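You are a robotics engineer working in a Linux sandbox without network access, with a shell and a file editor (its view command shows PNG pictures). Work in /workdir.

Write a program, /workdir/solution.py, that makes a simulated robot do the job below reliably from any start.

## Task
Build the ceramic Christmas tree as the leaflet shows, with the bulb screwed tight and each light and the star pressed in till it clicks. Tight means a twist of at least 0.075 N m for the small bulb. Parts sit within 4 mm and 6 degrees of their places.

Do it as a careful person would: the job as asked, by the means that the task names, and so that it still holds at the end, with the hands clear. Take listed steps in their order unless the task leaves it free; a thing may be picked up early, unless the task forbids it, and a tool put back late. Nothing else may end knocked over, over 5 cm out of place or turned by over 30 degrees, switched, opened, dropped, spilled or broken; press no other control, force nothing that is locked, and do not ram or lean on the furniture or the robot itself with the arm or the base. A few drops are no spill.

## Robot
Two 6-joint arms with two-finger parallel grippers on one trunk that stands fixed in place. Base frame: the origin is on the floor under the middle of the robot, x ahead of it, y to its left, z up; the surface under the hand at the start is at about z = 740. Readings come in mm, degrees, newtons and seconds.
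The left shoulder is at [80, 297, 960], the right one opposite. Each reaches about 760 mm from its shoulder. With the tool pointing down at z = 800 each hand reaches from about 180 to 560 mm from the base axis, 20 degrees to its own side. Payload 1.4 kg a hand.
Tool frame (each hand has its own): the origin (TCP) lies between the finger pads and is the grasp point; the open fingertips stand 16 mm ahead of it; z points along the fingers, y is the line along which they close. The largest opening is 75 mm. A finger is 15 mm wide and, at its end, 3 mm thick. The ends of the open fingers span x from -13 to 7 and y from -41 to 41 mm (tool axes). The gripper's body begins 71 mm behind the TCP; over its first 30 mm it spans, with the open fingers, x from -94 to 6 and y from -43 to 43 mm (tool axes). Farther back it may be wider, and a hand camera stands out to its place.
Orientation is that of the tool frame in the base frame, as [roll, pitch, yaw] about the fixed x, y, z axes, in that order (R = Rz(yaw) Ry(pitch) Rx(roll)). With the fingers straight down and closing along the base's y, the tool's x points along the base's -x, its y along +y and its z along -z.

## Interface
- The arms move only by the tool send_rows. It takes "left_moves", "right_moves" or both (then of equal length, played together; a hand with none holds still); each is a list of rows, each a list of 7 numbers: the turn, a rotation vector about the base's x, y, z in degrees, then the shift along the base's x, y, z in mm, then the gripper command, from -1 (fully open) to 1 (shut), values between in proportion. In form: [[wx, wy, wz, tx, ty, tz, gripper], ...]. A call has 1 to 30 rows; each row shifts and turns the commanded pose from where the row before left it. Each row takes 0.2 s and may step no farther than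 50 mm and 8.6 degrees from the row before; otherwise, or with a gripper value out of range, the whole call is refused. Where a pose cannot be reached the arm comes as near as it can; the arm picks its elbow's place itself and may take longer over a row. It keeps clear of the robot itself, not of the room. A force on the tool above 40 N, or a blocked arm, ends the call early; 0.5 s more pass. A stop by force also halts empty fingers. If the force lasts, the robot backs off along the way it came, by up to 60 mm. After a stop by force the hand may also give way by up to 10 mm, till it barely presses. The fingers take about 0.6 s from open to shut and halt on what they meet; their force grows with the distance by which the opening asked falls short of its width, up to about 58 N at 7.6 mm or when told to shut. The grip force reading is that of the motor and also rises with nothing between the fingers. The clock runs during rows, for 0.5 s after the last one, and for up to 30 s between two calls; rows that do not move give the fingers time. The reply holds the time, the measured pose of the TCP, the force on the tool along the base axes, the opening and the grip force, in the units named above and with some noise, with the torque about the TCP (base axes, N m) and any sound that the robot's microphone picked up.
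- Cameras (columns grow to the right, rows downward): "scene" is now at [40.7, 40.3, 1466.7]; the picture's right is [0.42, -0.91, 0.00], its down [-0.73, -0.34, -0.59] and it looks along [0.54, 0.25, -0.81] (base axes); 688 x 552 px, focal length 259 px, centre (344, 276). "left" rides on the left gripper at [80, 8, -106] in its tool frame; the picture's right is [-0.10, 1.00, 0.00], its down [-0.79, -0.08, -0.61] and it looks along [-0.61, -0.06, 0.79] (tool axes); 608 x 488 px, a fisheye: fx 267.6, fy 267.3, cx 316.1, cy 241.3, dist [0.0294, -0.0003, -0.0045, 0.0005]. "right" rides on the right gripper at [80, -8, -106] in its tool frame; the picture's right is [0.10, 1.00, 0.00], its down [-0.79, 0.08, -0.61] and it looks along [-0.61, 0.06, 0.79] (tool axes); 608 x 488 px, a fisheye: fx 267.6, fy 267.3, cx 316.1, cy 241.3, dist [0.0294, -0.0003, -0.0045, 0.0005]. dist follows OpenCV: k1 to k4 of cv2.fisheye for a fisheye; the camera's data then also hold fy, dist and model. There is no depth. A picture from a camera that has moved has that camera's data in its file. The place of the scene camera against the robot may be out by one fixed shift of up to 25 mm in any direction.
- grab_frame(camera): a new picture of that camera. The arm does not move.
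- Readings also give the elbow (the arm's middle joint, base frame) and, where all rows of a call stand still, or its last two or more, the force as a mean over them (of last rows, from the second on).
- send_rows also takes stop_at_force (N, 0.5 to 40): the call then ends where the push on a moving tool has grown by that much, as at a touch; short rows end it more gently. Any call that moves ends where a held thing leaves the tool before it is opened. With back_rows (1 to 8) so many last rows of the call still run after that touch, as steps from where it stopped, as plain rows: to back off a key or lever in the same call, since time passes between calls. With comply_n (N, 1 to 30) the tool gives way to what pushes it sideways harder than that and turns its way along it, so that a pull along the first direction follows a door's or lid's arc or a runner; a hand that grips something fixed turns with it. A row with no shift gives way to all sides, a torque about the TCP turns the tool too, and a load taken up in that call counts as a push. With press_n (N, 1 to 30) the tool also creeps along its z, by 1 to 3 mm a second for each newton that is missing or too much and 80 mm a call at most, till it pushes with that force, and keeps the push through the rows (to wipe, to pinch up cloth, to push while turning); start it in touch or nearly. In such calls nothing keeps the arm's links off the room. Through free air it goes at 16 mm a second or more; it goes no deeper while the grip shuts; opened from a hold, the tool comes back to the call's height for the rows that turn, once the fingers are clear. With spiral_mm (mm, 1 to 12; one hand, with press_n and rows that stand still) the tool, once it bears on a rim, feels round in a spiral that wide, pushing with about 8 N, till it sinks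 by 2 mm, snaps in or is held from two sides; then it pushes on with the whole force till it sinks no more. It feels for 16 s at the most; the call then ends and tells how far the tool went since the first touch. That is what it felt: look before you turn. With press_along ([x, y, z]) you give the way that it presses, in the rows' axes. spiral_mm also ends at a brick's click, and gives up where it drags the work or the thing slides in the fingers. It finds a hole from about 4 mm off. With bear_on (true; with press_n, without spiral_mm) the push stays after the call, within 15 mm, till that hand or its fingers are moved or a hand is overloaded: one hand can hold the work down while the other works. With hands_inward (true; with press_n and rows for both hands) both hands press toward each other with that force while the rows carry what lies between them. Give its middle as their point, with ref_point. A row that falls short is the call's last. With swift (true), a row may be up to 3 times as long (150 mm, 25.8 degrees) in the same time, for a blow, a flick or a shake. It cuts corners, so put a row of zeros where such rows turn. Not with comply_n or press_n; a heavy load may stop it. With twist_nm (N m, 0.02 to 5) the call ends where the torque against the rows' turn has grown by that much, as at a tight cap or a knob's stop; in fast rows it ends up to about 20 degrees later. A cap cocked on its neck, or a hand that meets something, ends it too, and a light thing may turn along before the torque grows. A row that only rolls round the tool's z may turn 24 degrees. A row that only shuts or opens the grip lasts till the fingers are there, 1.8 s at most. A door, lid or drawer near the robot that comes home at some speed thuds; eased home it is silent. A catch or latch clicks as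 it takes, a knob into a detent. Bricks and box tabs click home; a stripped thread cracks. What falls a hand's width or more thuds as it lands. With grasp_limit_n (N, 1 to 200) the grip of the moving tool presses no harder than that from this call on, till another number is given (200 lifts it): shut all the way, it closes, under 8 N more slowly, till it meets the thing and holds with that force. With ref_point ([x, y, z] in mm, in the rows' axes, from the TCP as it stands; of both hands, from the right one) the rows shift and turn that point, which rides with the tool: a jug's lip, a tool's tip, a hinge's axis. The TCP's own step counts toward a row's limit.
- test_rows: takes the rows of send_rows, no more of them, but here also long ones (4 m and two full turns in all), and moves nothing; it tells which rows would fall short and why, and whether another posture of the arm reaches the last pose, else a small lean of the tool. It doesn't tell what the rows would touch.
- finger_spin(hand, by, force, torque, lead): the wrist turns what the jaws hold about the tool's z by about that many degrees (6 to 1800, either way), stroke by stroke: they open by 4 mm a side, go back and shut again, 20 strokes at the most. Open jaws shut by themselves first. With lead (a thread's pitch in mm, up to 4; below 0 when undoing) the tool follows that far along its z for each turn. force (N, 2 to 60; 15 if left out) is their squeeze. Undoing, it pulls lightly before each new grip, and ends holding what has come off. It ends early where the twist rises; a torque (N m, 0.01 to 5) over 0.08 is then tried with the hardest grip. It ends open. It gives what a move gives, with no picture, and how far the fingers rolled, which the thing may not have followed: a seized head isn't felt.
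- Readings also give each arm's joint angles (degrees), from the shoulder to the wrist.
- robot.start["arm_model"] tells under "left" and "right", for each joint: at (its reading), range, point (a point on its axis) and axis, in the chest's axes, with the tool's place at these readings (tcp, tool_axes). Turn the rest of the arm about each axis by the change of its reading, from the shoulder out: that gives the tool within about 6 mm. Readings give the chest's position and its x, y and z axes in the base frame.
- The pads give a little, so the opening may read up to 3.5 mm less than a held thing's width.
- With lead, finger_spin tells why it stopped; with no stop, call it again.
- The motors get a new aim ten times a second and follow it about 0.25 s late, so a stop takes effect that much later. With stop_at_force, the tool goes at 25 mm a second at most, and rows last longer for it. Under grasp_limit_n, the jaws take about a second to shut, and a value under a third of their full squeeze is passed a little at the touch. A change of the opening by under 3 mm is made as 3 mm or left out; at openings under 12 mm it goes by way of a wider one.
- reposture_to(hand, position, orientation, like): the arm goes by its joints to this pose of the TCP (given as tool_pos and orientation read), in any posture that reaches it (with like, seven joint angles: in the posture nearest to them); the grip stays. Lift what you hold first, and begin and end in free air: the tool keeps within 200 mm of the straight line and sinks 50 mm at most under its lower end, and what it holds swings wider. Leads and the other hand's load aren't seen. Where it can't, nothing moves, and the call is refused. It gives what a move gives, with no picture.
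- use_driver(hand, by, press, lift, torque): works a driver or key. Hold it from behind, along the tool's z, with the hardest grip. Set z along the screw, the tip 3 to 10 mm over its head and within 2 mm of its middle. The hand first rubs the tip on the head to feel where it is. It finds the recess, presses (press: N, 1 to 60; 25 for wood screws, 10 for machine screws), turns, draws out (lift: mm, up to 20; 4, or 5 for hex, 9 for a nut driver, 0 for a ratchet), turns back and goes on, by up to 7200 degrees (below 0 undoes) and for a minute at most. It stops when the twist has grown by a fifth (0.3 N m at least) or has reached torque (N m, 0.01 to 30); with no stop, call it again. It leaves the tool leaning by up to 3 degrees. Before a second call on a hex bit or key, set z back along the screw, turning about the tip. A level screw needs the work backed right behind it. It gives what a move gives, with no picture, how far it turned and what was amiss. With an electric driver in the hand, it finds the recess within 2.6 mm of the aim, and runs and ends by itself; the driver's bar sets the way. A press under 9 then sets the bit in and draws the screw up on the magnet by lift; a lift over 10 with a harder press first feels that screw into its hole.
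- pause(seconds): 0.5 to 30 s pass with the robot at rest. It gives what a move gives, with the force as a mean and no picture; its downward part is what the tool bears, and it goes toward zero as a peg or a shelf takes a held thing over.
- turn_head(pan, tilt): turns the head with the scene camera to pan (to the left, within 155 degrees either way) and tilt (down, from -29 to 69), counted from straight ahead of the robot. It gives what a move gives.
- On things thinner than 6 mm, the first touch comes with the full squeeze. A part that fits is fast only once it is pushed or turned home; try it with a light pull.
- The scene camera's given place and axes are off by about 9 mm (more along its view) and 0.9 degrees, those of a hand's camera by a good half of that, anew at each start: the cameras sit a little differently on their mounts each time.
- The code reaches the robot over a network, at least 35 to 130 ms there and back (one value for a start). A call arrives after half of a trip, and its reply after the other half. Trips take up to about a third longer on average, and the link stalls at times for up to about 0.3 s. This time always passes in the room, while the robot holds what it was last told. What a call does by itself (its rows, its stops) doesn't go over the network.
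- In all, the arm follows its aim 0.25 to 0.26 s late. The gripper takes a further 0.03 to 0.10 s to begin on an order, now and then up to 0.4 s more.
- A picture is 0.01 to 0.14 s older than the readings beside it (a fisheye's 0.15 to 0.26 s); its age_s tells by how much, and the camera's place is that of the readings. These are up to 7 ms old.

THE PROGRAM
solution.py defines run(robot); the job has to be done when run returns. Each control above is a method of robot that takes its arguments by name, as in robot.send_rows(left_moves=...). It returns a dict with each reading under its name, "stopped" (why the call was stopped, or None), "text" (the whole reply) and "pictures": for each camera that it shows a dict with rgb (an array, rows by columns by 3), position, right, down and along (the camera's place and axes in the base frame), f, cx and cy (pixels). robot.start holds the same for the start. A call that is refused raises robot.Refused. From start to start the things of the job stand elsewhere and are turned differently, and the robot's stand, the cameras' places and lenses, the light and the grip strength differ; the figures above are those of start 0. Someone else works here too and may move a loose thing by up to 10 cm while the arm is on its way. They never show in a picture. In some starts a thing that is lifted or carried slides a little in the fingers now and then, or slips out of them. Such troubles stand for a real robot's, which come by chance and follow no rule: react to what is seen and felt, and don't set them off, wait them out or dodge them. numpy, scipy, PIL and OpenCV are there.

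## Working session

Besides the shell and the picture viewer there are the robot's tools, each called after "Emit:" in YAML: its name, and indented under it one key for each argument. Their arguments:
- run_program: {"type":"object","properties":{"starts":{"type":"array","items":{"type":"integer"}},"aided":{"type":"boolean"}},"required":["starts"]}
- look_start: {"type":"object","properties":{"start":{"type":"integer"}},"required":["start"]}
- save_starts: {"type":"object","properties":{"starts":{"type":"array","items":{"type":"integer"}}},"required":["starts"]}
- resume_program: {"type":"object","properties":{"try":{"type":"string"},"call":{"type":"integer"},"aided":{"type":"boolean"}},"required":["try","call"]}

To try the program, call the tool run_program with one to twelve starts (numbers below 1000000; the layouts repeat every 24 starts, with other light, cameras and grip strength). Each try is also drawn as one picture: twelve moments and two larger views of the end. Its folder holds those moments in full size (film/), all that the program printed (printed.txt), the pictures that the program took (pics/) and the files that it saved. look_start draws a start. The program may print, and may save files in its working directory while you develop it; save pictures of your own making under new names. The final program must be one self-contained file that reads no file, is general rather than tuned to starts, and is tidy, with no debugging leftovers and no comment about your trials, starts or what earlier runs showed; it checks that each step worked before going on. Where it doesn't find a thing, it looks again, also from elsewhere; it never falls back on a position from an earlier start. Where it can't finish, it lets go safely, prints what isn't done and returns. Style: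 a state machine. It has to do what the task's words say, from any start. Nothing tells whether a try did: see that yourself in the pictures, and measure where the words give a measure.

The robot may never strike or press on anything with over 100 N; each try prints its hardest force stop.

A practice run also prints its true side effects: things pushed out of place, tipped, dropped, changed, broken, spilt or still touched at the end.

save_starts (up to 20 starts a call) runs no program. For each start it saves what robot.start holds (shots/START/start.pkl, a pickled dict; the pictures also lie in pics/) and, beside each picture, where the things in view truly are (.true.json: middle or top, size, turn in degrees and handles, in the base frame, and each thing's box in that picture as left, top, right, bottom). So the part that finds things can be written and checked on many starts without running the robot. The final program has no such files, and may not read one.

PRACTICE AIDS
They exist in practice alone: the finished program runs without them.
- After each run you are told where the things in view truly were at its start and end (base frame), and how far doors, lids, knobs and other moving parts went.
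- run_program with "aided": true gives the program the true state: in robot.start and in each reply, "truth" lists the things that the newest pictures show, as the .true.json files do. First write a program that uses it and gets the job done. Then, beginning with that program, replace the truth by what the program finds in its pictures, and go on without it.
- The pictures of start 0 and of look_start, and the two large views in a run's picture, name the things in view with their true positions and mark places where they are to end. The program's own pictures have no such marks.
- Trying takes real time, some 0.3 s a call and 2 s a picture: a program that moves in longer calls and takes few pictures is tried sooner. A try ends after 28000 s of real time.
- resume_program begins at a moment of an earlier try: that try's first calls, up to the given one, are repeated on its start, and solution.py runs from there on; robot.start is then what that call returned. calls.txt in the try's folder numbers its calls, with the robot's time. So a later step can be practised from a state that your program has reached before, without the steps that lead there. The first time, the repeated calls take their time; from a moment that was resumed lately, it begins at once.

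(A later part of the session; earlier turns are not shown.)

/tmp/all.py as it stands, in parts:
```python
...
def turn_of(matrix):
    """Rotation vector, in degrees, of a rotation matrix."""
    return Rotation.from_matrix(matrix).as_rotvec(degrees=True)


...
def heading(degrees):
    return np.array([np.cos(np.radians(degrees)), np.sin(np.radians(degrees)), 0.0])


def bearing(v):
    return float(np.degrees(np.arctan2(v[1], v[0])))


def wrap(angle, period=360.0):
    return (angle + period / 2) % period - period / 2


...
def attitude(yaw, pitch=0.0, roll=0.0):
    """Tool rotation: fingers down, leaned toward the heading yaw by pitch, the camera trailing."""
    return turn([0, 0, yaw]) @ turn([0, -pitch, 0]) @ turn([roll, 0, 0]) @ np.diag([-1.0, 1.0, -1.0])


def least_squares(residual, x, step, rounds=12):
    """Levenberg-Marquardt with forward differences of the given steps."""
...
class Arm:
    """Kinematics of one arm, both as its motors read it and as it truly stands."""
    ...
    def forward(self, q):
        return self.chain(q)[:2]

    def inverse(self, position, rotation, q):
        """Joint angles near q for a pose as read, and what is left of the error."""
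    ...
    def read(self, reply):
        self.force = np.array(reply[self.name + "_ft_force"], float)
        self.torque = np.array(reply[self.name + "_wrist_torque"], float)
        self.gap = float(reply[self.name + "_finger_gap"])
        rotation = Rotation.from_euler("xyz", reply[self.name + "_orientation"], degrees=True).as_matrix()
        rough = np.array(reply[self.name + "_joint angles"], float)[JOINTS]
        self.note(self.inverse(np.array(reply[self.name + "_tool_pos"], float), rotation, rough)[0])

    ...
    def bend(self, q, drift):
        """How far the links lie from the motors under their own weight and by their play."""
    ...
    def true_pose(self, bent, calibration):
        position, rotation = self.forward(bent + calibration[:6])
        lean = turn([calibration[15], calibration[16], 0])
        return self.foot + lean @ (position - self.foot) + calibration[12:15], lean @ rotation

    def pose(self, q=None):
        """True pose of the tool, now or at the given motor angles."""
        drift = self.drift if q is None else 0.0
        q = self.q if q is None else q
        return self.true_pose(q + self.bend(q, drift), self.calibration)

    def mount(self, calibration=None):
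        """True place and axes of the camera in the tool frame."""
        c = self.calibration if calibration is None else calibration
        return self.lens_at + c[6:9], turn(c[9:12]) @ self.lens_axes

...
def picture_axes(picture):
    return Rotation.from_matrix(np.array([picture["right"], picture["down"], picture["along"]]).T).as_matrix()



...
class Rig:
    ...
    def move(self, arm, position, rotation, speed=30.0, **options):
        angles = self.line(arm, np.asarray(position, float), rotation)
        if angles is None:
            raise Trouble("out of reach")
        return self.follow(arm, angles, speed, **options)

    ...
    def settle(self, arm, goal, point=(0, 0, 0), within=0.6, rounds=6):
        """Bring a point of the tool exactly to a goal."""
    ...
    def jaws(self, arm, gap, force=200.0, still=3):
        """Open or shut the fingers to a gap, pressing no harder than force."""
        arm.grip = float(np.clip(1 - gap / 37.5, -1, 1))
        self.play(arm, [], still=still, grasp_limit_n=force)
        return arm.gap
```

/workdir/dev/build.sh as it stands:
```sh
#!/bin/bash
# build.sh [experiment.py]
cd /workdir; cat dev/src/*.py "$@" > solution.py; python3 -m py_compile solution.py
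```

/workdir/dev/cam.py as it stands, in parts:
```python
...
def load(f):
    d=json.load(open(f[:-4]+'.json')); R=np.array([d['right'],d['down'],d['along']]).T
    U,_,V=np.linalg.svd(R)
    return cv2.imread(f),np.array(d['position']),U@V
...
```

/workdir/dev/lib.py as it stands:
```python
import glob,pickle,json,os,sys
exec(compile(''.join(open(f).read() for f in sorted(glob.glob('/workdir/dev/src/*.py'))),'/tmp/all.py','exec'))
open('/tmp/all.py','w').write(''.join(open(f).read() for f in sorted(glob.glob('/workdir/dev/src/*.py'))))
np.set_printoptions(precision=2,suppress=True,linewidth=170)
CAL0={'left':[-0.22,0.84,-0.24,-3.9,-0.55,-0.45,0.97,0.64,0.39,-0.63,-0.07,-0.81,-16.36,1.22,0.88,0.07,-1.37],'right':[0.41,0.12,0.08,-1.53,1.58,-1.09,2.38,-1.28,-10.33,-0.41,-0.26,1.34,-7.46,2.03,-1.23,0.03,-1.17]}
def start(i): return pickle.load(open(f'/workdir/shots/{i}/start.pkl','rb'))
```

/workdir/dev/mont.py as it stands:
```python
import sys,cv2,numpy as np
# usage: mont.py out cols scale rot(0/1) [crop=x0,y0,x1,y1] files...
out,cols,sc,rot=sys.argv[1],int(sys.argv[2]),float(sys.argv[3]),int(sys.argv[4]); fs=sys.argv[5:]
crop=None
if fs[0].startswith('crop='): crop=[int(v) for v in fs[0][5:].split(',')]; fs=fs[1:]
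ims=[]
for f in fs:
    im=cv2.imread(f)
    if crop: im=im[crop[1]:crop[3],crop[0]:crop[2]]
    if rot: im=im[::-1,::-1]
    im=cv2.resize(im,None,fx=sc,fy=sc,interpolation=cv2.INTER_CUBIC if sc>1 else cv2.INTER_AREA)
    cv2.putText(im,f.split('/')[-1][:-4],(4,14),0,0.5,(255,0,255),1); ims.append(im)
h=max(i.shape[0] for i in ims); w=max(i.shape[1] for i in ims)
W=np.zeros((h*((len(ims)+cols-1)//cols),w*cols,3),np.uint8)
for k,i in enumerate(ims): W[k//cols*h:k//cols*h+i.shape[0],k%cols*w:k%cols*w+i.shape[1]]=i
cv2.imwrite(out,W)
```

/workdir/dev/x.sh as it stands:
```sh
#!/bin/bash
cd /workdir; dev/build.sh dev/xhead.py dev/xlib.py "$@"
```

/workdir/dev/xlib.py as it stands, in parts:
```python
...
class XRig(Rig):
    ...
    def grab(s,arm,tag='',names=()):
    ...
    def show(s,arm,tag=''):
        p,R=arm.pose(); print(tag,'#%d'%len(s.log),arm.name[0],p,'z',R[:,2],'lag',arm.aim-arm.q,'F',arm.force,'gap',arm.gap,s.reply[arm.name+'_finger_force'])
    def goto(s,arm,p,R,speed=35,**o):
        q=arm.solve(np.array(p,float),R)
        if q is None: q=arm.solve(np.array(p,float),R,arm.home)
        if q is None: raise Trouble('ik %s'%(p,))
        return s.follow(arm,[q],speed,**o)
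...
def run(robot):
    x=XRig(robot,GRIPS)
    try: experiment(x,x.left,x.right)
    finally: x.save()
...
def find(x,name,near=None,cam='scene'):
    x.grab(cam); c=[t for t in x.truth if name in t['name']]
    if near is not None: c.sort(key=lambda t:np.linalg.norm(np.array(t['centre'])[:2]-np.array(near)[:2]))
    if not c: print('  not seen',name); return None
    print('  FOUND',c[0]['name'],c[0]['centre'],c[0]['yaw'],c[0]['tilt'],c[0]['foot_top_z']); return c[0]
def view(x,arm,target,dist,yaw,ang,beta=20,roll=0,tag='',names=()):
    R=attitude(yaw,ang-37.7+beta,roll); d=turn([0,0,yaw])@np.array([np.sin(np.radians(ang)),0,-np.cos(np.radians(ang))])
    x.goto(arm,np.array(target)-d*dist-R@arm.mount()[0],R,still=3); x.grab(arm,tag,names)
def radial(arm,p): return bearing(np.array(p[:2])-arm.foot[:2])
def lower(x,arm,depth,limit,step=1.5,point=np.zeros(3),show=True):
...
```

Emit:
resume_program:
  try: "011_start0"
  call: 44
  aided: true

```text
start 0: the program ran to its end; ended at 129 s after 81 calls; force stops 0; side effects: tree red0 is still touched; picture: runs/012_start0/film.png
truly, at the start (base frame, mm): tree base middle [464.0, 243.0, 763.0], turned -87.0 degrees; large tree tier middle [435.0, 441.0, 776.0], turned -180.0 degrees; middle tree tier middle [317.0, 671.0, 773.0], turned 151.0 degrees; small tree tier middle [595.0, 642.0, 781.0], turned -55.0 degrees; small bulb middle [274.0, -16.0, 751.0], turned -138.0 degrees; red peg light middle [292.0, -171.0, 746.0], turned -46.0 degrees; red peg light middle [588.0, -11.0, 746.0], turned -21.0 degrees; red peg light middle [282.0, 133.0, 746.0], turned -61.0 degrees; red peg light middle [391.0, 132.0, 746.0], turned -155.0 degrees; red peg light middle [507.0, -215.0,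 746.0], turned 58.0 degrees; yellow peg light middle [264.0, 220.0, 746.0], turned -22.0 degrees; yellow peg light middle [577.0, 218.0, 746.0], turned -156.0 degrees; yellow peg light middle [478.0, 112.0, 746.0], turned 149.0 degrees; yellow peg light middle [368.0, -179.0, 746.0], turned 52.0 degrees; yellow peg light middle [543.0, 124.0, 746.0], turned -164.0 degrees; blue peg light middle [340.0, 228.0, 746.0], turned -150.0 degrees
truly, at the end (base frame, mm): tree base middle [464.0, 243.0, 763.0], turned -87.0 degrees; large tree tier middle [465.0, 243.0, 811.0], turned 152.0 degrees; small tree tier middle [595.0, 642.0, 781.0], turned -55.0 degrees; small bulb middle [274.0, -16.0, 751.0], turned -138.0 degrees; red peg light middle [332.0, -20.0, 850.0], turned -57.0 degrees; red peg light middle [588.0, -11.0, 746.0], turned -21.0 degrees; red peg light middle [658.0, -122.0, 746.0], turned -170.0 degrees; red peg light middle [282.0, 133.0, 746.0], turned -61.0 degrees; red peg light middle [391.0, 132.0, 746.0], turned -155.0 degrees; red peg light middle [507.0, -215.0, 746.0], turned 58.0 degrees; yellow peg light middle [264.0, 220.0, 746.0], turned -22.0 degrees; yellow peg light middle [577.0, 218.0, 746.0], turned -156.0 degrees; yellow peg light middle [478.0, 112.0, 746.0], turned 149.0 degrees; yellow peg light middle [368.0, -179.0, 746.0], turned 52.0 degrees; yellow peg light middle [543.0, 124.0, 746.0], turned -164.0 degrees; blue peg light middle [340.0, 228.0, 746.0], turned -150.0 degrees
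  FOUND red peg light [292.0, -171.0, 746.0] -46.0 90 [740.0, 752.0]
at peg #15 r [ 280.77 -159.58  757.13] z [-0. -0. -1.] lag [ 0.05 -0.35  0.24 -0.42  0.15 -0.2 ] F [ 0.4  0.8 -0.5] gap 19.7 0.1
gripped #17 r [ 280.12 -160.35  757.37] z [-0. -0. -1.] lag [ 0.1  -0.15  0.   -0.39  0.25 -0.15] F [-0.1  1.  -0.5] gap 3.4 58.1
lifted #19 r [ 280.26 -159.76  806.9 ] z [-0.  0. -1.] lag [ 0.02 -0.19 -0.27  0.51  0.17 -0.01] F [-0.6 -1.  -0.7] gap 3.4 57.7
  FOUND red peg light [292.0, -174.0, 796.0] -112.0 92 [789.0, 803.0]
offer #21 r [337.33 -38.66 846.63] z [-0.3   0.59 -0.75] lag [ 0.02  0.33 -0.56  0.76 -0.63  0.7 ] F [-1.2 -0.3  0.4] gap 3.4 57.6
  FOUND red peg light [330.0, -19.0, 850.0] -57.0 51 [832.0, 868.0]
near #24 l [301.3   31.97 901.88] z [ 0.54 -0.54 -0.65] lag [-0.51 -0.04  0.31 -1.11 -0.69  0.82] F [ 1.  -0.9 -0.8] gap 23.8 0.0
  FOUND red peg light [331.0, -19.0, 850.0] -57.0 51 [832.0, 868.0]
b 30 #32 l [315.62   4.6  874.98] z [ 0.54 -0.54 -0.65] lag [-0.27  0.24  0.19 -1.08  0.32  0.62] F [ 0.3  0.6 -0.6] gap 23.8 0.1
b 15 #41 l [320.15  -5.52 865.2 ] z [ 0.54 -0.54 -0.64] lag [-0.34  0.44  0.03 -1.01  0.37  0.71] F [-0.3 -0.4 -0.4] gap 23.8 0.0
b 8 #50 l [322.05  -9.92 859.24] z [ 0.54 -0.54 -0.65] lag [-0.23  0.58  0.15 -0.89  0.4   0.93] F [ 0.3 -0.1  0.4] gap 23.8 0.0
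b 4 #59 l [323.95 -12.5  856.41] z [ 0.54 -0.54 -0.64] lag [-0.42  0.37 -0.18 -0.65  0.33  0.75] F [-1.5  0.4  0.6] gap 23.8 0.1
b 0 #68 l [325.03 -15.37 853.48] z [ 0.54 -0.54 -0.65] lag [-0.34  0.34  0.02 -0.8   0.28  0.83] F [-0.1  0.1  1. ] gap 23.8 0.0
shut #71 l [325.65 -15.66 854.09] z [ 0.54 -0.54 -0.64] lag [-0.24  0.31 -0.01 -0.45  0.34  0.68] F [-0.3  1.   1.1] gap 11.0 27.2
shut #71 r [337.82 -38.54 846.21] z [-0.3   0.59 -0.75] lag [ 0.08  0.03 -0.3   0.55 -0.43  0.66] F [ 0.1  0.1 -0.1] gap 3.1 58.3
  FOUND red peg light [331.0, -20.0, 850.0] -57.0 50 [832.0, 867.0]
  FOUND red peg light [331.0, -20.0, 850.0] -57.0 50 [832.0, 868.0]
end #81 l [325.55 -15.86 854.28] z [ 0.54 -0.54 -0.64] lag [-0.25  0.33  0.03 -0.52  0.41  0.74] F [ 1.2  0.2 -0.3] gap 11.0 26.8
```

```bash
cd /workdir && ls runs/012_start0/pics | grep png | tr '\n' ' '; python3 - <<'E'
import glob,subprocess
fs=sorted(glob.glob('runs/012_start0/pics/*_[lr]*.png'))
fs=[f for f in fs if int(f.split('/')[-1][:3])>53]
sel=fs[0:4]+fs[5:6]+fs[10:12]+fs[14:]
subprocess.run(['python3','dev/mont.py','/tmp/m.png','5','1.25','0','crop=186,90,446,330']+sel)
E
```

```text
055_scene.png 063_right.png 073_right.png 075_right.png 077_right.png 080_right.png 084_left.png 093_left.png 094_right.png 103_left.png 104_right.png 114_left.png 115_right.png 124_left.png 125_right.png 134_left.png 135_right.png 137_left.png 138_right.png 140_left.png 141_right.png 144_right.png 145_left.png 147_right.png 
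```

View /tmp/m.png

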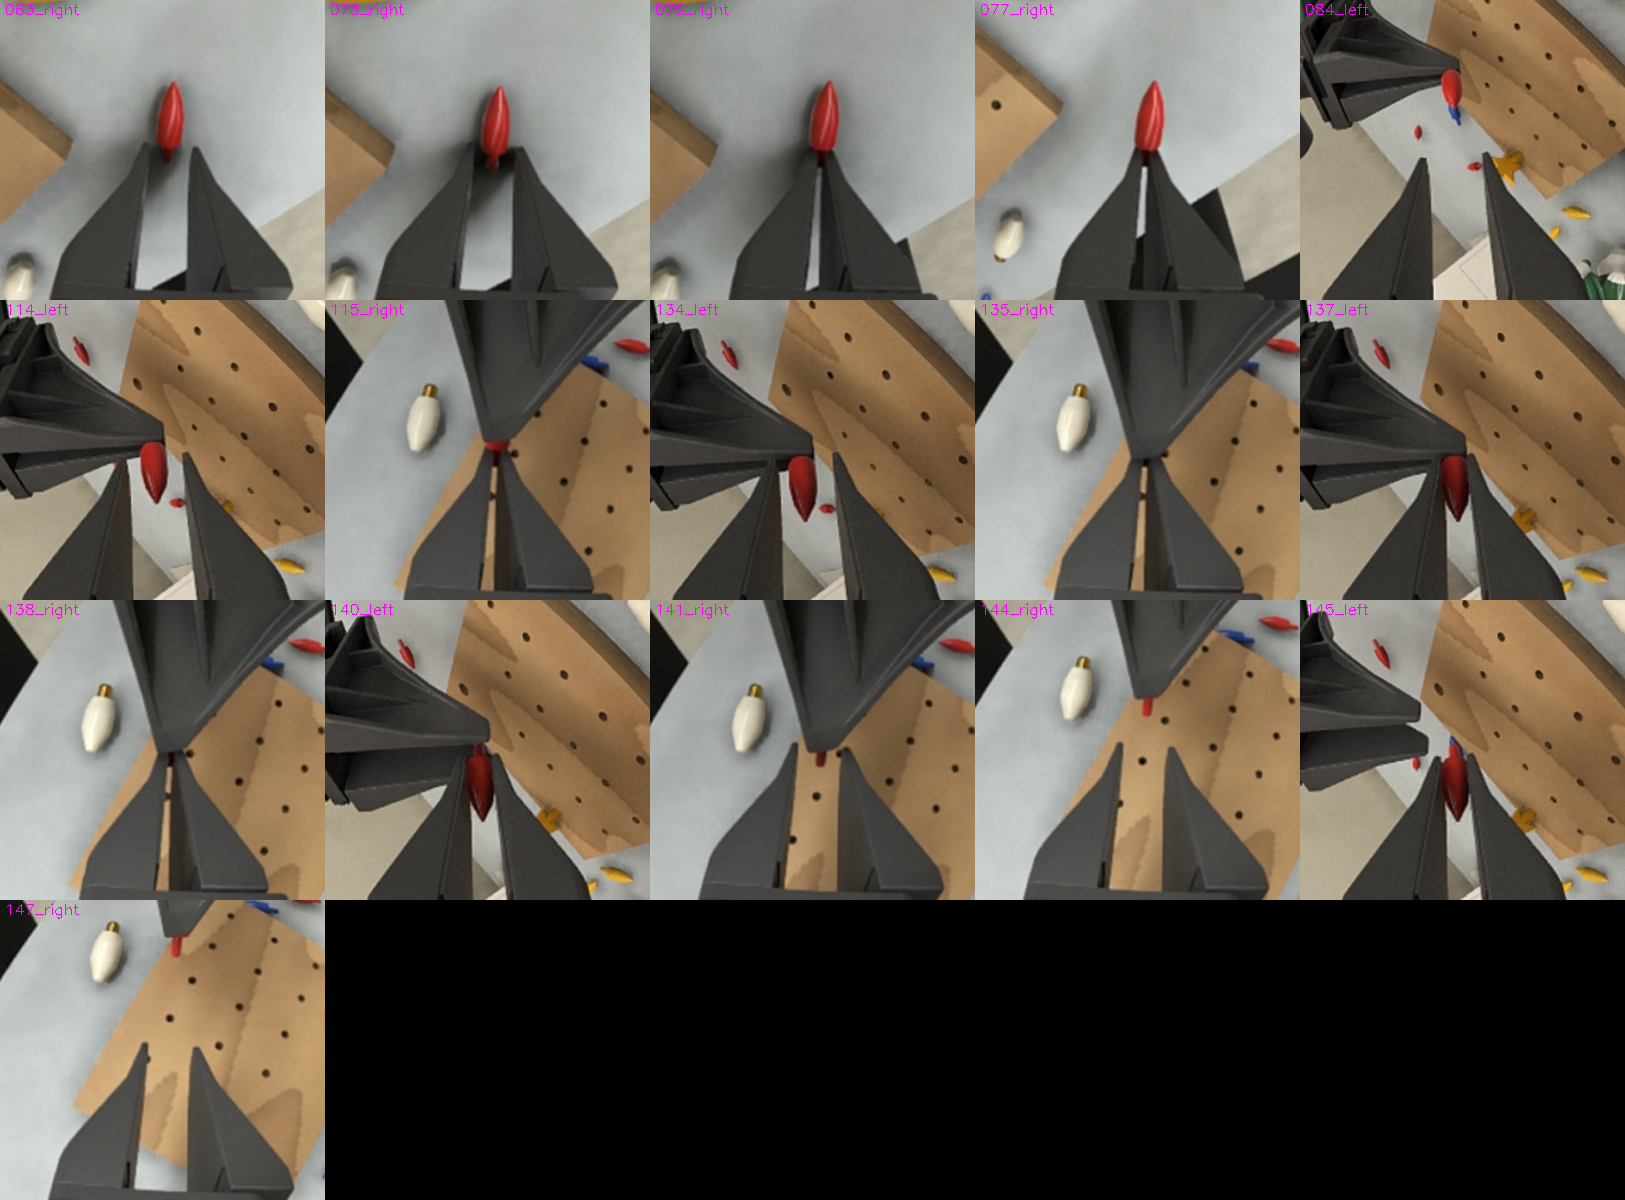

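```bash
cd /workdir && python3 - <<'E'
import cv2,numpy as np
P='runs/011_start0/pics/'
L=[('048_left',352,45),('048_left',196,95),('048_left',432,160),('048_left',193,212),('048_left',283,268),('068_left',327,85),('068_left',212,156),('068_left',415,173),('005_left',343,35),('005_left',410,114),('005_left',290,207),('005_left',222,160)]
ims=[cv2.resize(cv2.imread(P+f+'.png')[max(0,y-28):max(0,y-28)+56,x-28:x+28],None,fx=5,fy=5,interpolation=cv2.INTER_CUBIC) for f,x,y in L]
cv2.imwrite('/tmp/m.png',np.vstack([np.hstack(ims[:6]),np.hstack(ims[6:])]))
E
cat runs/011_start0/pics/048_left.json | cut -c1-700; python3 - <<'E'
import sys; sys.path.insert(0,'/workdir/dev')
from lib import *
for i in (0,1,2,3,26,63):
    s=start(i); A=Arm('left',s); p=s['pictures']['left']; print(A.lens_at,turn_of(A.lens_axes),{k:v for k,v in p.items() if k not in('rgb','position','right','down','along')})
print({k:v for k,v in s['pictures']['scene'].items() if k!='rgb'})
E
```

```text
{"position": [381.6, 262.4, 948.4], "right": [0.2303, 0.9731, 0.0059], "down": [0.7335, -0.1776, 0.656], "along": [0.6394, -0.1469, -0.7547], "f": 267.6, "cx": 316.1, "cy": 241.3, "fy": 267.3, "dist": [0.0294, -0.0003, -0.0045, 0.0005], "model": "fisheye", "age_s": 0.194}
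[  79.14    7.3  -105.71] [-28.49 -31.37  91.74] {'f': 267.6, 'cx': 316.1, 'cy': 241.3, 'fy': 267.3, 'dist': array([ 0.03, -0.  , -0.  ,  0.  ]), 'model': 'fisheye', 'age_s': 0.196}
[  79.34    7.15 -105.9 ] [-28.37 -31.34  91.86] {'f': 267.6, 'cx': 316.1, 'cy': 241.3, 'fy': 267.3, 'dist': array([ 0.03, -0.  , -0.  ,  0.  ]), 'model': 'fisheye', 'age_s': 0.195}
[  79.63    8.07 -105.53] [-28.49 -31.47  91.76] {'f': 267.6, 'cx': 316.1, 'cy': 241.3, 'fy': 267.3, 'dist': array([ 0.03, -0.  , -0.  ,  0.  ]), 'model': 'fisheye', 'age_s': 0.224}
[  79.36    8.07 -106.01] [-28.42 -31.38  91.73] {'f': 267.6, 'cx': 316.1, 'cy': 241.3, 'fy': 267.3, 'dist': array([ 0.03, -0.  , -0.  ,  0.  ]), 'model': 'fisheye', 'age_s': 0.214}
[  79.43    7.57 -105.63] [-28.46 -31.27  91.8 ] {'f': 267.6, 'cx': 316.1, 'cy': 241.3, 'fy': 267.3, 'dist': array([ 0.03, -0.  , -0.  ,  0.  ]), 'model': 'fisheye', 'age_s': 0.221}
[  79.39    7.38 -105.85] [-28.55 -31.44  91.68] {'f': 267.6, 'cx': 316.1, 'cy': 241.3, 'fy': 267.3, 'dist': array([ 0.03, -0.  , -0.  ,  0.  ]), 'model': 'fisheye', 'age_s': 0.194}
{'position': array([  33.3,   23.7, 1454.5]), 'right': array([ 0.29, -0.96,  0.  ]), 'down': array([-0.84, -0.25, -0.48]), 'along': array([ 0.46,  0.14, -0.88]), 'f': 304.8, 'cx': 344.0, 'cy': 276.0, 'age_s': 0.025}
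```

View /tmp/m.png

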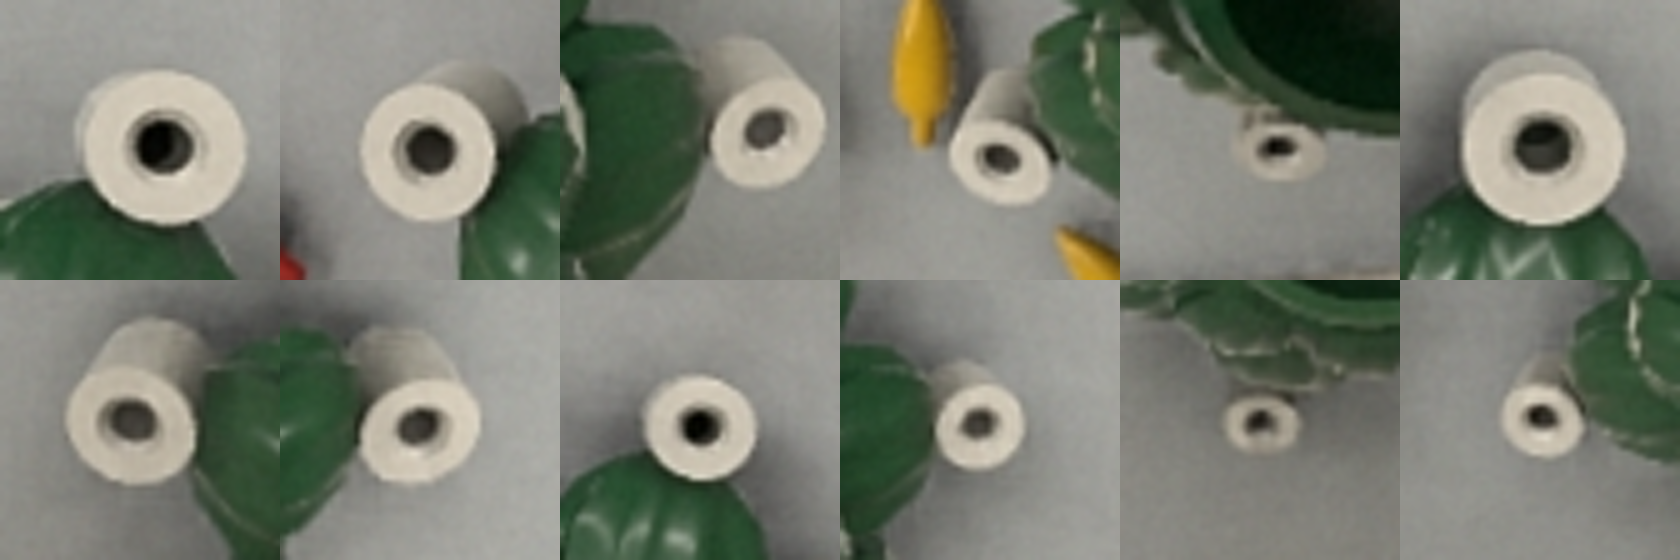

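```bash
cd /workdir && cat > dev/src/25_view.py <<'E'


# ---------------------------------------------------------------- pictures

class View:
    """One picture of a hand's fisheye camera, with the pose it was taken from."""

    def __init__(self, picture, arm):
        self.arm = arm
        self.rgb = white_balanced(picture["rgb"])
        self.focal = np.array([picture["f"], picture["fy"]], float)
        self.centre = np.array([picture["cx"], picture["cy"]], float)
        self.dist = np.array(picture["dist"], float)
        rotation = picture_axes(picture) @ arm.lens_axes.T
        q = arm.inverse(np.array(picture["position"]) - rotation @ arm.lens_at, rotation, arm.q)[0]
        self.bent = q + arm.bend(q, arm.drift)
        self.place()

    def place(self, calibration=None):
        """Work out where tool and camera truly stood."""
        calibration = self.arm.calibration if calibration is None else calibration
        self.tool_at, self.tool_axes = self.arm.true_pose(self.bent, calibration)
        at, axes = self.arm.mount(calibration)
        self.at, self.axes = self.tool_at + self.tool_axes @ at, self.tool_axes @ axes

    def stretch(self, angle):
        k, square = self.dist, angle * angle
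        return 1 + square * (k[0] + square * (k[1] + square * (k[2] + square * k[3])))

    def project(self, points):
        local = (np.asarray(points, float) - self.at) @ self.axes
        radius = np.hypot(local[..., 0], local[..., 1])
        angle = np.minimum(np.arctan2(radius, local[..., 2]), 1.6)
        scale = angle * self.stretch(angle) / np.maximum(radius, 1e-9)
        return local[..., :2] * scale[..., None] * self.focal + self.centre

    def rays(self, pixels):
        flat = (np.asarray(pixels, float) - self.centre) / self.focal
        radius = np.linalg.norm(flat, axis=-1)
        angle = radius
        for _ in range(5):
            angle = radius / self.stretch(angle)
        scale = np.sin(angle) / np.maximum(radius, 1e-9)
        return np.concatenate([flat * scale[..., None], np.cos(angle)[..., None]], -1) @ self.axes.T

    def on_level(self, pixels, z):
        rays = self.rays(pixels)
        return self.at + rays * ((z - self.at[2]) / np.minimum(rays[..., 2], -1e-3))[..., None]

    def sample(self, points):
        """Colours seen at an array (rows by columns) of points."""
        pixels = self.project(points).astype(np.float32)
        return cv2.remap(self.rgb, pixels[..., 0], pixels[..., 1], cv2.INTER_LINEAR)

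    def plan(self, middle, reach, step):
        """The level through middle as seen from above, and the point under each of its pixels."""
        span = np.arange(-reach, reach + step / 2, step)
        points = np.stack([*np.meshgrid(span, span, indexing="ij"), np.zeros((len(span),) * 2)], -1) + middle
        return self.sample(points), points


def white_balanced(rgb):
    rgb = np.asarray(rgb, np.float32)
    patch = rgb[20:200:3, 120:500:3].reshape(-1, 3)
    level = patch.mean(1)
    grey = patch[(level > 90) & (level < 245) & (np.ptp(patch, axis=1) < 0.22 * level)]
    white = np.median(grey, 0) if len(grey) > 200 else np.ones(3)
    return rgb * (white.mean() / white).astype(np.float32)


def disc(radius, step, inner=0.0, sector=None):
    """Averaging kernel over a disc, a ring or a sixth of a ring."""
    half = int(np.ceil(radius / step))
    x, y = np.mgrid[-half:half + 1, -half:half + 1] * step
    r = np.hypot(x, y)
    weight = np.clip((radius - r) / step + 0.5, 0, 1) * np.clip((r - inner) / step + 0.5 + (inner == 0), 0, 1)
    if sector is not None:
        weight = weight * (np.abs(wrap(np.degrees(np.arctan2(y, x)) - 60 * sector)) <= 30)
    return (weight / weight.sum()).astype(np.float32)


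def peaks(score, points, least, apart):
    """Places of a map's local maxima, to a fraction of a pixel, strongest first."""
    top = (score >= cv2.dilate(score, np.ones((apart, apart), np.uint8))) & (score > least)
    top[:1], top[-1:], top[:, :1], top[:, -1:] = False, False, False, False
    found = []
    for i, j in sorted(zip(*np.nonzero(top)), key=lambda ij: -score[ij]):
        place = points[i, j].copy()
        for a, b in ((1, 0), (0, 1)):
            low, mid, high = score[i - a, j - b], score[i, j], score[i + a, j + b]
            place += (points[i + a, j + b] - points[i, j]) * 0.5 * (high - low) / max(2 * mid - low - high, 1e-6)
        found.append(place)
    return np.array(found).reshape(-1, 3)


def open_sockets(view, middle, reach):
    """Middles of the empty white sockets whose mouths lie about level with middle."""
    step = 0.6
    rgb, points = view.plan(middle, reach, step)
    white = rgb.min(2)
    ring = np.array([cv2.filter2D(white, -1, disc(6.2, step, 4.2, k)) for k in range(6)])
    hole = cv2.filter2D(white, -1, disc(2.6, step))
    rough = (ring.min(0) - hole) / (ring.max(0) + 20)
    fine = (cv2.filter2D(white, -1, disc(6.0, step, 3.4)) - hole) / (ring.max(0) + 20)
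    tint = cv2.filter2D(np.ptp(rgb, axis=2), -1, disc(6.0, step)) / (ring.mean(0) + 20)
    likely = cv2.dilate(((rough > 0.2) & (tint < 0.3)).astype(np.uint8), np.ones((3, 3), np.uint8))
    return peaks(np.where(likely > 0, fine, 0).astype(np.float32), points, 0.2, 9)
E
cat >> dev/lib.py <<'E'
def picture(f):
    d=json.load(open(f[:-4]+'.json')); d['rgb']=cv2.imread(f)[...,::-1].copy(); return d
def arm0(name,st=0,cal=None):
    A=Arm(name,start(st)); A.calibration=np.array((cal or CAL0)[name]); return A
def views(run,cal=None,st=0):
    """View for every hand picture of an XRig run, with its log entry"""
    log=[e for e in pickle.load(open(f'/workdir/runs/{run}/log.pkl','rb')) if 'pic' in e]
    fs=[f for f in sorted(glob.glob(f'/workdir/runs/{run}/pics/*.png')) if not os.path.basename(f).startswith('000')]
    fs=fs[len(fs)-len(log):]; out={}; A={n:arm0(n,st,cal) for n in('left','right')}
    for f,e in zip(fs,log):
        if e['pic']=='scene': continue
        a=A[e['pic']]; k=int(e['pic']=='right'); a.q=e['q'][k]; a.drift=e['drift'][k]
        v=View(picture(f),a); v.e=e; v.f=f; out[os.path.basename(f)[:-4]]=v
    return out
E
cat > /tmp/a.py <<'E'
import sys; sys.path.insert(0,'/workdir/dev')
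from lib import *
for run in ('011_start0','012_start0'):
  V=views(run)
  for n in ('left','right'):
    M=[];
    for k,v in V.items():
        if n in k:
            p,R=v.arm.forward(v.e['q'][int(n=='right')]); d=picture(v.f); M.append(np.r_[R.T@(d['position']-p),turn_of(R.T@picture_axes(d))])
    if M: print(run,n,np.mean(M,0),np.std(M,0))
E
python3 /tmp/a.py
```

```text
011_start0 left [  79.31    7.64 -105.68  -28.41  -31.38   91.78] [0.17 0.17 0.11 0.03 0.04 0.02]
012_start0 left [  79.4     7.95 -105.69  -28.38  -31.38   91.76] [0.15 0.18 0.05 0.05 0.02 0.02]
012_start0 right [  79.02   -7.29 -105.75  -30.57  -27.74   81.12] [0.73 0.73 0.33 0.04 0.05 0.03]
```

```bash
cd /workdir && cat > /tmp/a.py <<'E'
import sys; sys.path.insert(0,'/workdir/dev')
from lib import *
for run in ('012_start0',):
  V=views(run)
  for n in ('left','right'):
    for k,v in V.items():
        if n in k:
            p,R=v.arm.forward(v.e['q'][int(n=='right')]); d=picture(v.f); print(k,R.T@(d['position']-p),turn_of(R.T@picture_axes(d)),d['position'],p)
for run in ('006_start0','006_start24','007_start0'):
  l=pickle.load(open(f'/workdir/runs/{run}/log.pkl','rb')); M={'left':[],'right':[]}
  for t,r,p in l:
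    if 'left_tool_pos' in r: last=r
    for c,d in p.items():
        if c in M:
            R=Rotation.from_euler('xyz',last[c+'_orientation'],degrees=True).as_matrix(); M[c].append(R.T@(np.array(d['position'])-last[c+'_tool_pos']))
  for c in M: print(run,c,np.mean(M[c],0),np.std(M[c],0))
E
python3 /tmp/a.py
```

```text
084_left [  79.69    8.19 -105.76] [-28.33 -31.44  91.72] [189.6, 49.0, 947.3] [308.7  36.  890.3]
093_left [  79.43    7.84 -105.74] [-28.31 -31.36  91.73] [204.6, 21.0, 920.7] [323.6   9.1 863.7]
103_left [  79.31    8.2  -105.65] [-28.49 -31.36  91.76] [208.9, 11.2, 910.6] [328.   -1.2 854.2]
114_left [  79.58    7.73 -105.74] [-28.41 -31.39  91.76] [211.0, 6.9, 905.3] [330.1  -5.4 848.4]
124_left [  79.51    7.74 -105.65] [-28.36 -31.36  91.78] [212.7, 3.8, 902.2] [331.8  -8.2 845.5]
134_left [  79.36    8.18 -105.73] [-28.35 -31.38  91.76] [213.9, 1.7, 899.2] [333.  -10.8 842.6]
137_left [  79.25    7.88 -105.65] [-28.38 -31.37  91.77] [215.0, 1.3, 899.8] [334.  -11.  843.3]
140_left [  79.25    7.88 -105.65] [-28.38 -31.38  91.77] [215.0, 1.3, 899.9] [334.  -11.  843.4]
145_left [  79.25    7.88 -105.65] [-28.38 -31.39  91.76] [215.1, 1.2, 899.9] [334.1 -11.1 843.4]
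063_right [  80.27   -8.56 -105.23] [-30.54 -27.68  81.08] [345.3, -216.6, 861.6] [ 278.8 -162.5  760.4]
073_right [  80.22   -8.43 -105.19] [-30.59 -27.73  81.14] [345.0, -217.4, 855.9] [ 279.2 -163.   754.5]
075_right [  80.04   -8.42 -105.33] [-30.54 -27.63  81.13] [344.2, -218.0, 856.1] [ 278.4 -163.6  754.7]
077_right [  80.05   -8.28 -105.22] [-30.51 -27.69  81.17] [344.9, -218.2, 905.5] [ 279.2 -163.7  804.2]
080_right [  78.91   -6.67 -105.86] [-30.53 -27.78  81.12] [350.0, -55.0, 982.2] [342.8 -40.4 851. ]
094_right [  78.52   -6.75 -105.86] [-30.61 -27.79  81.12] [350.8, -55.4, 981.8] [343.2 -40.4 850.9]
104_right [  78.49   -6.63 -105.89] [-30.53 -27.82  81.08] [351.0, -55.4, 981.7] [343.3 -40.4 850.8]
115_right [  78.47   -6.77 -106.05] [-30.57 -27.75  81.15] [351.1, -55.5, 981.7] [343.3 -40.4 850.7]
125_right [  78.54   -6.94 -106.11] [-30.58 -27.69  81.1 ] [351.1, -55.5, 981.7] [343.3 -40.4 850.6]
135_right [  78.63   -6.83 -105.93] [-30.62 -27.77  81.12] [351.1, -55.5, 981.6] [343.2 -40.4 850.6]
138_right [  78.63   -6.87 -106.07] [-30.6  -27.76  81.14] [351.2, -55.5, 981.7] [343.3 -40.3 850.6]
141_right [  78.68   -6.9  -106.03] [-30.64 -27.74  81.14] [351.2, -55.4, 981.6] [343.2 -40.3 850.5]
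144_right [  78.31   -7.12 -105.9 ] [-30.54 -27.72  81.18] [361.2, -77.5, 986.1] [353.8 -62.2 855.3]
147_right [  78.5    -6.9  -105.76] [-30.56 -27.82  81.08] [374.9, -106.0, 984.6] [367.8 -90.6 853.8]
006_start0 left [  79.58    7.88 -105.66] [0.27 0.26 0.14]
006_start0 right [  79.64   -8.31 -105.14] [0.51 0.4  0.3 ]
006_start24 left [  79.99    7.72 -106.  ] [0.21 0.32 0.2 ]
006_start24 right [  80.45   -7.33 -105.56] [0.29 0.54 0.28]
007_start0 left [  79.6     7.64 -105.73] [0.46 0.22 0.52]
007_start0 right [  80.08   -8.53 -105.56] [0.65 0.27 0.5 ]
```

```bash
cd /workdir && python3 - <<'E'
p='/workdir/dev/src/25_view.py'; s=open(p).read()
s=s.replace('''        rotation = picture_axes(picture) @ arm.lens_axes.T
        q = arm.inverse(np.array(picture["position"]) - rotation @ arm.lens_at, rotation, arm.q)[0]
''','''        q = arm.inverse(arm.forward(arm.q)[0], picture_axes(picture) @ arm.lens_axes.T, arm.q)[0]
''')
open(p,'w').write(s)
E
cat > /tmp/a.py <<'E'
import sys; sys.path.insert(0,'/workdir/dev')
from lib import *
V=views('011_start0')
def fit(keys,c,n,r,z):
    obs=[]
    for k in keys:
        v=V[k]; S=open_sockets(v,np.array([*c,z]),r+25); S=S[np.abs(np.linalg.norm(S[:,:2]-c,axis=1)-r)<9]; print(k,len(S),(np.linalg.norm(S[:,:2]-c,axis=1)),[round(bearing(s[:2]-c),1) for s in S])
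        obs+=[(v,v.project(s),bearing(s[:2]-c)) for s in S]
    y0=obs[0][2]
    def res(x): return np.concatenate([v.project(np.r_[x[:2],x[2]]+x[3]*heading(x[4]+360/n*round(wrap(b-y0)/(360/n))))-u for v,u,b in obs])
    x,rr=least_squares(res,[*c,z,r,y0],[.1]*5); print('fit',x,'rms',rr.std())
fit(['005_left','010_left'],np.array([435,441.]),6,89,764)
fit(['046_left','048_left'],np.array([465,243.]),6,89,799)
fit(['056_left','068_left'],np.array([317,671.])-6.4*heading(151)[:2],5,67,764)
E
python3 /tmp/a.py
```

```text
005_left 6 [87.65 86.2  86.16 89.14 87.54 88.77] [179.3, -120.3, -59.3, 120.0, 1.1, 60.7]
010_left 5 [87.87 86.82 88.42 86.16 86.53] [179.7, -120.4, 120.6, -59.9, 0.5]
fit [436.13 442.53 761.12  88.87 180.26] rms 0.33445105424011634
046_left 5 [87.18 86.9  86.29 87.21 86.99] [152.2, -148.1, -88.1, 92.6, -28.1]
048_left 5 [87.73 86.44 86.81 86.08 88.67] [151.8, -148.2, -27.1, -87.6, 92.4]
fit [444.74 248.4  831.17  67.79 152.31] rms 0.5516468478807096
056_left 5 [65.01 65.44 65.78 65.98 66.52] [-137.2, 150.2, -64.7, 78.2, 6.4]
068_left 4 [65.2  66.87 64.23 67.2 ] [-138.3, 150.3, -65.1, 79.9]
fit [ 322.44  668.77  764.05   65.74 -137.26] rms 0.8358492746685988
```

```bash
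cd /workdir && wc -l runs/012_start0/calls.txt; grep -n grab runs/012_start0/calls.txt | tail -16 | tr '\n' ';'
cat > dev/ex/e6.py <<'E'
GRIPS=(1-24/37.5,1)
def look(x,arm):
    return View(x.grab(arm),arm)
def experiment(x,L,R):
    al=15; dl=np.array([np.sin(np.radians(al)),0,np.cos(np.radians(al))])
    x.jaws(L,0); x.jaws(R,20); x.show(L,'hold'); t=find(x,'red',[330,-20],'left')
    p,Rm=R.pose(); C=p+Rm@[16,0,11.6]; d=-Rm[:,0]
    x.move(R,p+d*15-Rm[:,2]*20,Rm); x.grab(R); x.move(R,p+d*40-Rm[:,2]*60,Rm); x.goto(R,[300,-250,950],attitude(20,0))
    p,Rm=L.pose(); tip=Rm.T@(C+20*d-p); print('tip',tip,Rm.T@d)
    S=np.array([465,243,796.])+89*heading(212); A=attitude(radial(L,S),al)
    x.goto(L,[330,100,920],A)
    x.goto(L,S+[0,0,25]-A@tip,A,still=3); v=look(x,L); s=open_sockets(v,S,12); print('socket',s,S); S=s[0]
    x.move(L,S+[0,0,8]-A@tip,A,10); x.settle(L,S+[0,0,4],tip,0.4,8); x.show(L,'over'); v=look(x,L); print(open_sockets(v,S,12))
    lower(x,L,22,32,1.0,tip); x.show(L,'down'); find(x,'red',S,'left'); find(x,'large'); find(x,'base')
    x.jaws(L,25); find(x,'red',S,'left'); p,Rm=L.pose(); x.move(L,p+[0,0,40],Rm,still=3);find(x,'red',S,'left'); find(x,'large',S,'left')
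E
dev/x.sh dev/ex/e6.py
```

```text
125 runs/012_start0/calls.txt
78:78 91.7 s grab_frame;86:86 99.3 s grab_frame;87:87 99.4 s grab_frame;95:95 106.7 s grab_frame;96:96 106.8 s grab_frame;104:104 114.3 s grab_frame;105:105 114.5 s grab_frame;113:113 121.8 s grab_frame;114:114 121.9 s grab_frame;116:116 123.8 s grab_frame;117:117 123.9 s grab_frame;119:119 125.5 s grab_frame;120:120 125.6 s grab_frame;122:122 126.9 s grab_frame;123:123 127.0 s grab_frame;125:125 128.7 s grab_frame;
```

Emit:
resume_program:
  try: "012_start0"
  call: 105
  aided: true

```text
start 0: the program ran to its end; ended at 167 s after 53 calls; force stops 1, the hardest at 40 N; side effects: none; picture: runs/013_start0/film.png
truly, at the start (base frame, mm): tree base middle [464.0, 243.0, 763.0], turned -87.0 degrees; large tree tier middle [435.0, 441.0, 776.0], turned -180.0 degrees; middle tree tier middle [317.0, 671.0, 773.0], turned 151.0 degrees; small tree tier middle [595.0, 642.0, 781.0], turned -55.0 degrees; small bulb middle [274.0, -16.0, 751.0], turned -138.0 degrees; red peg light middle [292.0, -171.0, 746.0], turned -46.0 degrees; red peg light middle [588.0, -11.0, 746.0], turned -21.0 degrees; red peg light middle [282.0, 133.0, 746.0], turned -61.0 degrees; red peg light middle [391.0, 132.0, 746.0], turned -155.0 degrees; red peg light middle [507.0, -215.0, 746.0], turned 58.0 degrees; yellow peg light middle [264.0, 220.0, 746.0], turned -22.0 degrees; yellow peg light middle [577.0, 218.0, 746.0], turned -156.0 degrees; yellow peg light middle [478.0, 112.0, 746.0], turned 149.0 degrees; yellow peg light middle [368.0, -179.0, 746.0], turned 52.0 degrees; yellow peg light middle [543.0, 124.0, 746.0], turned -164.0 degrees; blue peg light middle [340.0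, 228.0, 746.0], turned -150.0 degrees
truly, at the end (base frame, mm): tree base middle [464.0, 243.0, 763.0], turned -87.0 degrees; large tree tier middle [465.0, 243.0, 811.0], turned 153.0 degrees; middle tree tier middle [317.0, 671.0, 773.0], turned 151.0 degrees; small tree tier middle [595.0, 642.0, 781.0], turned -55.0 degrees; small bulb middle [274.0, -16.0, 751.0], turned -138.0 degrees; red peg light middle [421.0, 132.0, 746.0], turned 61.0 degrees; red peg light middle [588.0, -11.0, 746.0], turned -21.0 degrees; red peg light middle [658.0, -122.0, 746.0], turned -170.0 degrees; red peg light middle [282.0, 133.0, 746.0], turned -61.0 degrees; red peg light middle [392.0, 108.0, 746.0], turned 94.0 degrees; red peg light middle [507.0, -215.0, 746.0], turned 58.0 degrees; yellow peg light middle [264.0, 220.0, 746.0], turned -22.0 degrees; yellow peg light middle [577.0, 218.0, 746.0], turned -156.0 degrees; yellow peg light middle [478.0, 112.0, 746.0], turned 149.0 degrees; yellow peg light middle [368.0, -179.0, 746.0], turned 52.0 degrees; yellow peg light middle [543.0, 124.0, 746.0], turned -164.0 degrees
0.01  0.24  0.12 -0.07] F [-0.4  0.2  0.8] gap 10.6 57.4
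  FOUND red peg light [331.0, -20.0, 850.0] -57.0 50 [832.0, 868.0]
tip [ 8.32  0.53 31.74] [ 0.26 -0.    0.97]
socket [[391.79 194.05 796.  ]] [389.52 195.84 796.  ]
over #15 l [391.81 193.37 833.  ] z [ 0.24 -0.08 -0.97] lag [ 0.15  0.53 -0.19  0.16  0.04  0.16] F [0.4 0.7 0.2] gap 10.6 57.6
[[392.32 194.64 796.  ]]
   low [394.08 193.69 798.84] F [-1.8  0.6 -0.1]
   low [393.03 193.8  798.11] F [-0.6 -1.1  0.7]
   low [392.54 193.69 797.71] F [ 1.5 -0.6  5.6]
   low [392.39 194.12 797.48] F [-2.   0.5  6.9]
   low [392.42 193.74 797.48] F [-0.7 -0.5  6.7]
   low [392.07 193.24 796.39] F [-0.6  0.3  7.2]
   low [392.07 193.55 796.19] F [-1.  -0.4  8.4]
   low [391.46 193.52 794.83] F [-1.8 -0.1  8.1]
   low [391.22 193.36 793.14] F [-2.8 -0.6  6.8]
   low [390.59 192.59 792.28] F [-2.1  0.1  7.4]
   low [389.62 192.67 790.03] F [-0.3 -1.8  8. ]
   low [389.26 192.58 788.58] F [-3.3 -2.   5.5]
   low [389.24 192.36 788.12] F [-3.9 -1.6  5.9]
   low [388.82 192.09 786.68] F [-3.9 -1.7  6.5]
   low [388.93 192.11 786.41] F [-3.8 -2.3  6.7]
   low [388.68 192.09 784.16] F [-4.8 -2.6  6.1]
   low [388.75 192.13 783.64] F [-5.  -3.1  5.4]
   low [388.93 192.31 783.54] F [-5.3 -3.1  9.4]
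   low [389.07 192.67 783.86] F [-4.2 -4.3 12. ]
   low [389.4  192.5  783.85] F [-6.8 -4.1 12.1]
   low [389.97 192.02 783.96] F [-7.2 -4.9 16. ]
   low [390.49 190.93 782.74] F [-5.3 -6.2 13.8]
   low [391.29 190.58 782.11] F [-8.8 -6.5 14.5]
   low [391.63 190.6  782.42] F [-7.6 -5.8 16.3]
   low [391.25 190.7  782.8 ] F [-5.6 -8.2 21. ]
   low [391.64 190.62 782.83] F [-7.6 -7.3 21.2]
   low [391.97 190.89 782.61] F [-5.6 -8.5 24.4]
   low [392.   191.03 782.68] F [-8.3 -8.4 26.5]
   low [391.77 191.08 782.34] F [-7.  -9.  28.7]
down #45 l [396.13 195.33 814.59] z [ 0.11 -0.2  -0.97] lag [-0.55  1.64  0.51 -4.68  9.66 -2.3 ] F [-7.  -9.  28.7] gap 10.6 58.2
  FOUND red peg light [397.0, 187.0, 806.0] -97.0 13 [784.0, 827.0]
  FOUND large tree tier [443.0, 242.0, 828.0] 162.0 22 [747.0, 909.0]
  FOUND tree base [464.0, 243.0, 763.0] -87.0 0 [740.0, 787.0]
  STOP stopped in row 1 (left hand): the force on the tool passed its limit at 40 N (the readings are from after the stop); the commanded pose is now the measured one
  FOUND red peg light [421.0, 132.0, 746.0] 61.0 90 [738.0, 755.0]
  FOUND red peg light [421.0, 132.0, 746.0] 61.0 90 [738.0, 755.0]
  FOUND large tree tier [465.0, 243.0, 811.0] 153.0 0 [775.0, 847.0]
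```

```bash
cd /workdir && ls runs/013_start0/pics/*png | tr '\n' ' '; python3 dev/mont.py /tmp/m.png 4 2.2 0 crop=226,140,406,310 $(ls runs/013_start0/pics/*_[lr]*.png | head -7)
```

```text
runs/013_start0/pics/127_right.png runs/013_start0/pics/130_left.png runs/013_start0/pics/132_right.png runs/013_start0/pics/139_left.png runs/013_start0/pics/146_left.png runs/013_start0/pics/179_left.png runs/013_start0/pics/180_scene.png runs/013_start0/pics/181_scene.png runs/013_start0/pics/183_left.png runs/013_start0/pics/185_left.png runs/013_start0/pics/186_left.png 
```

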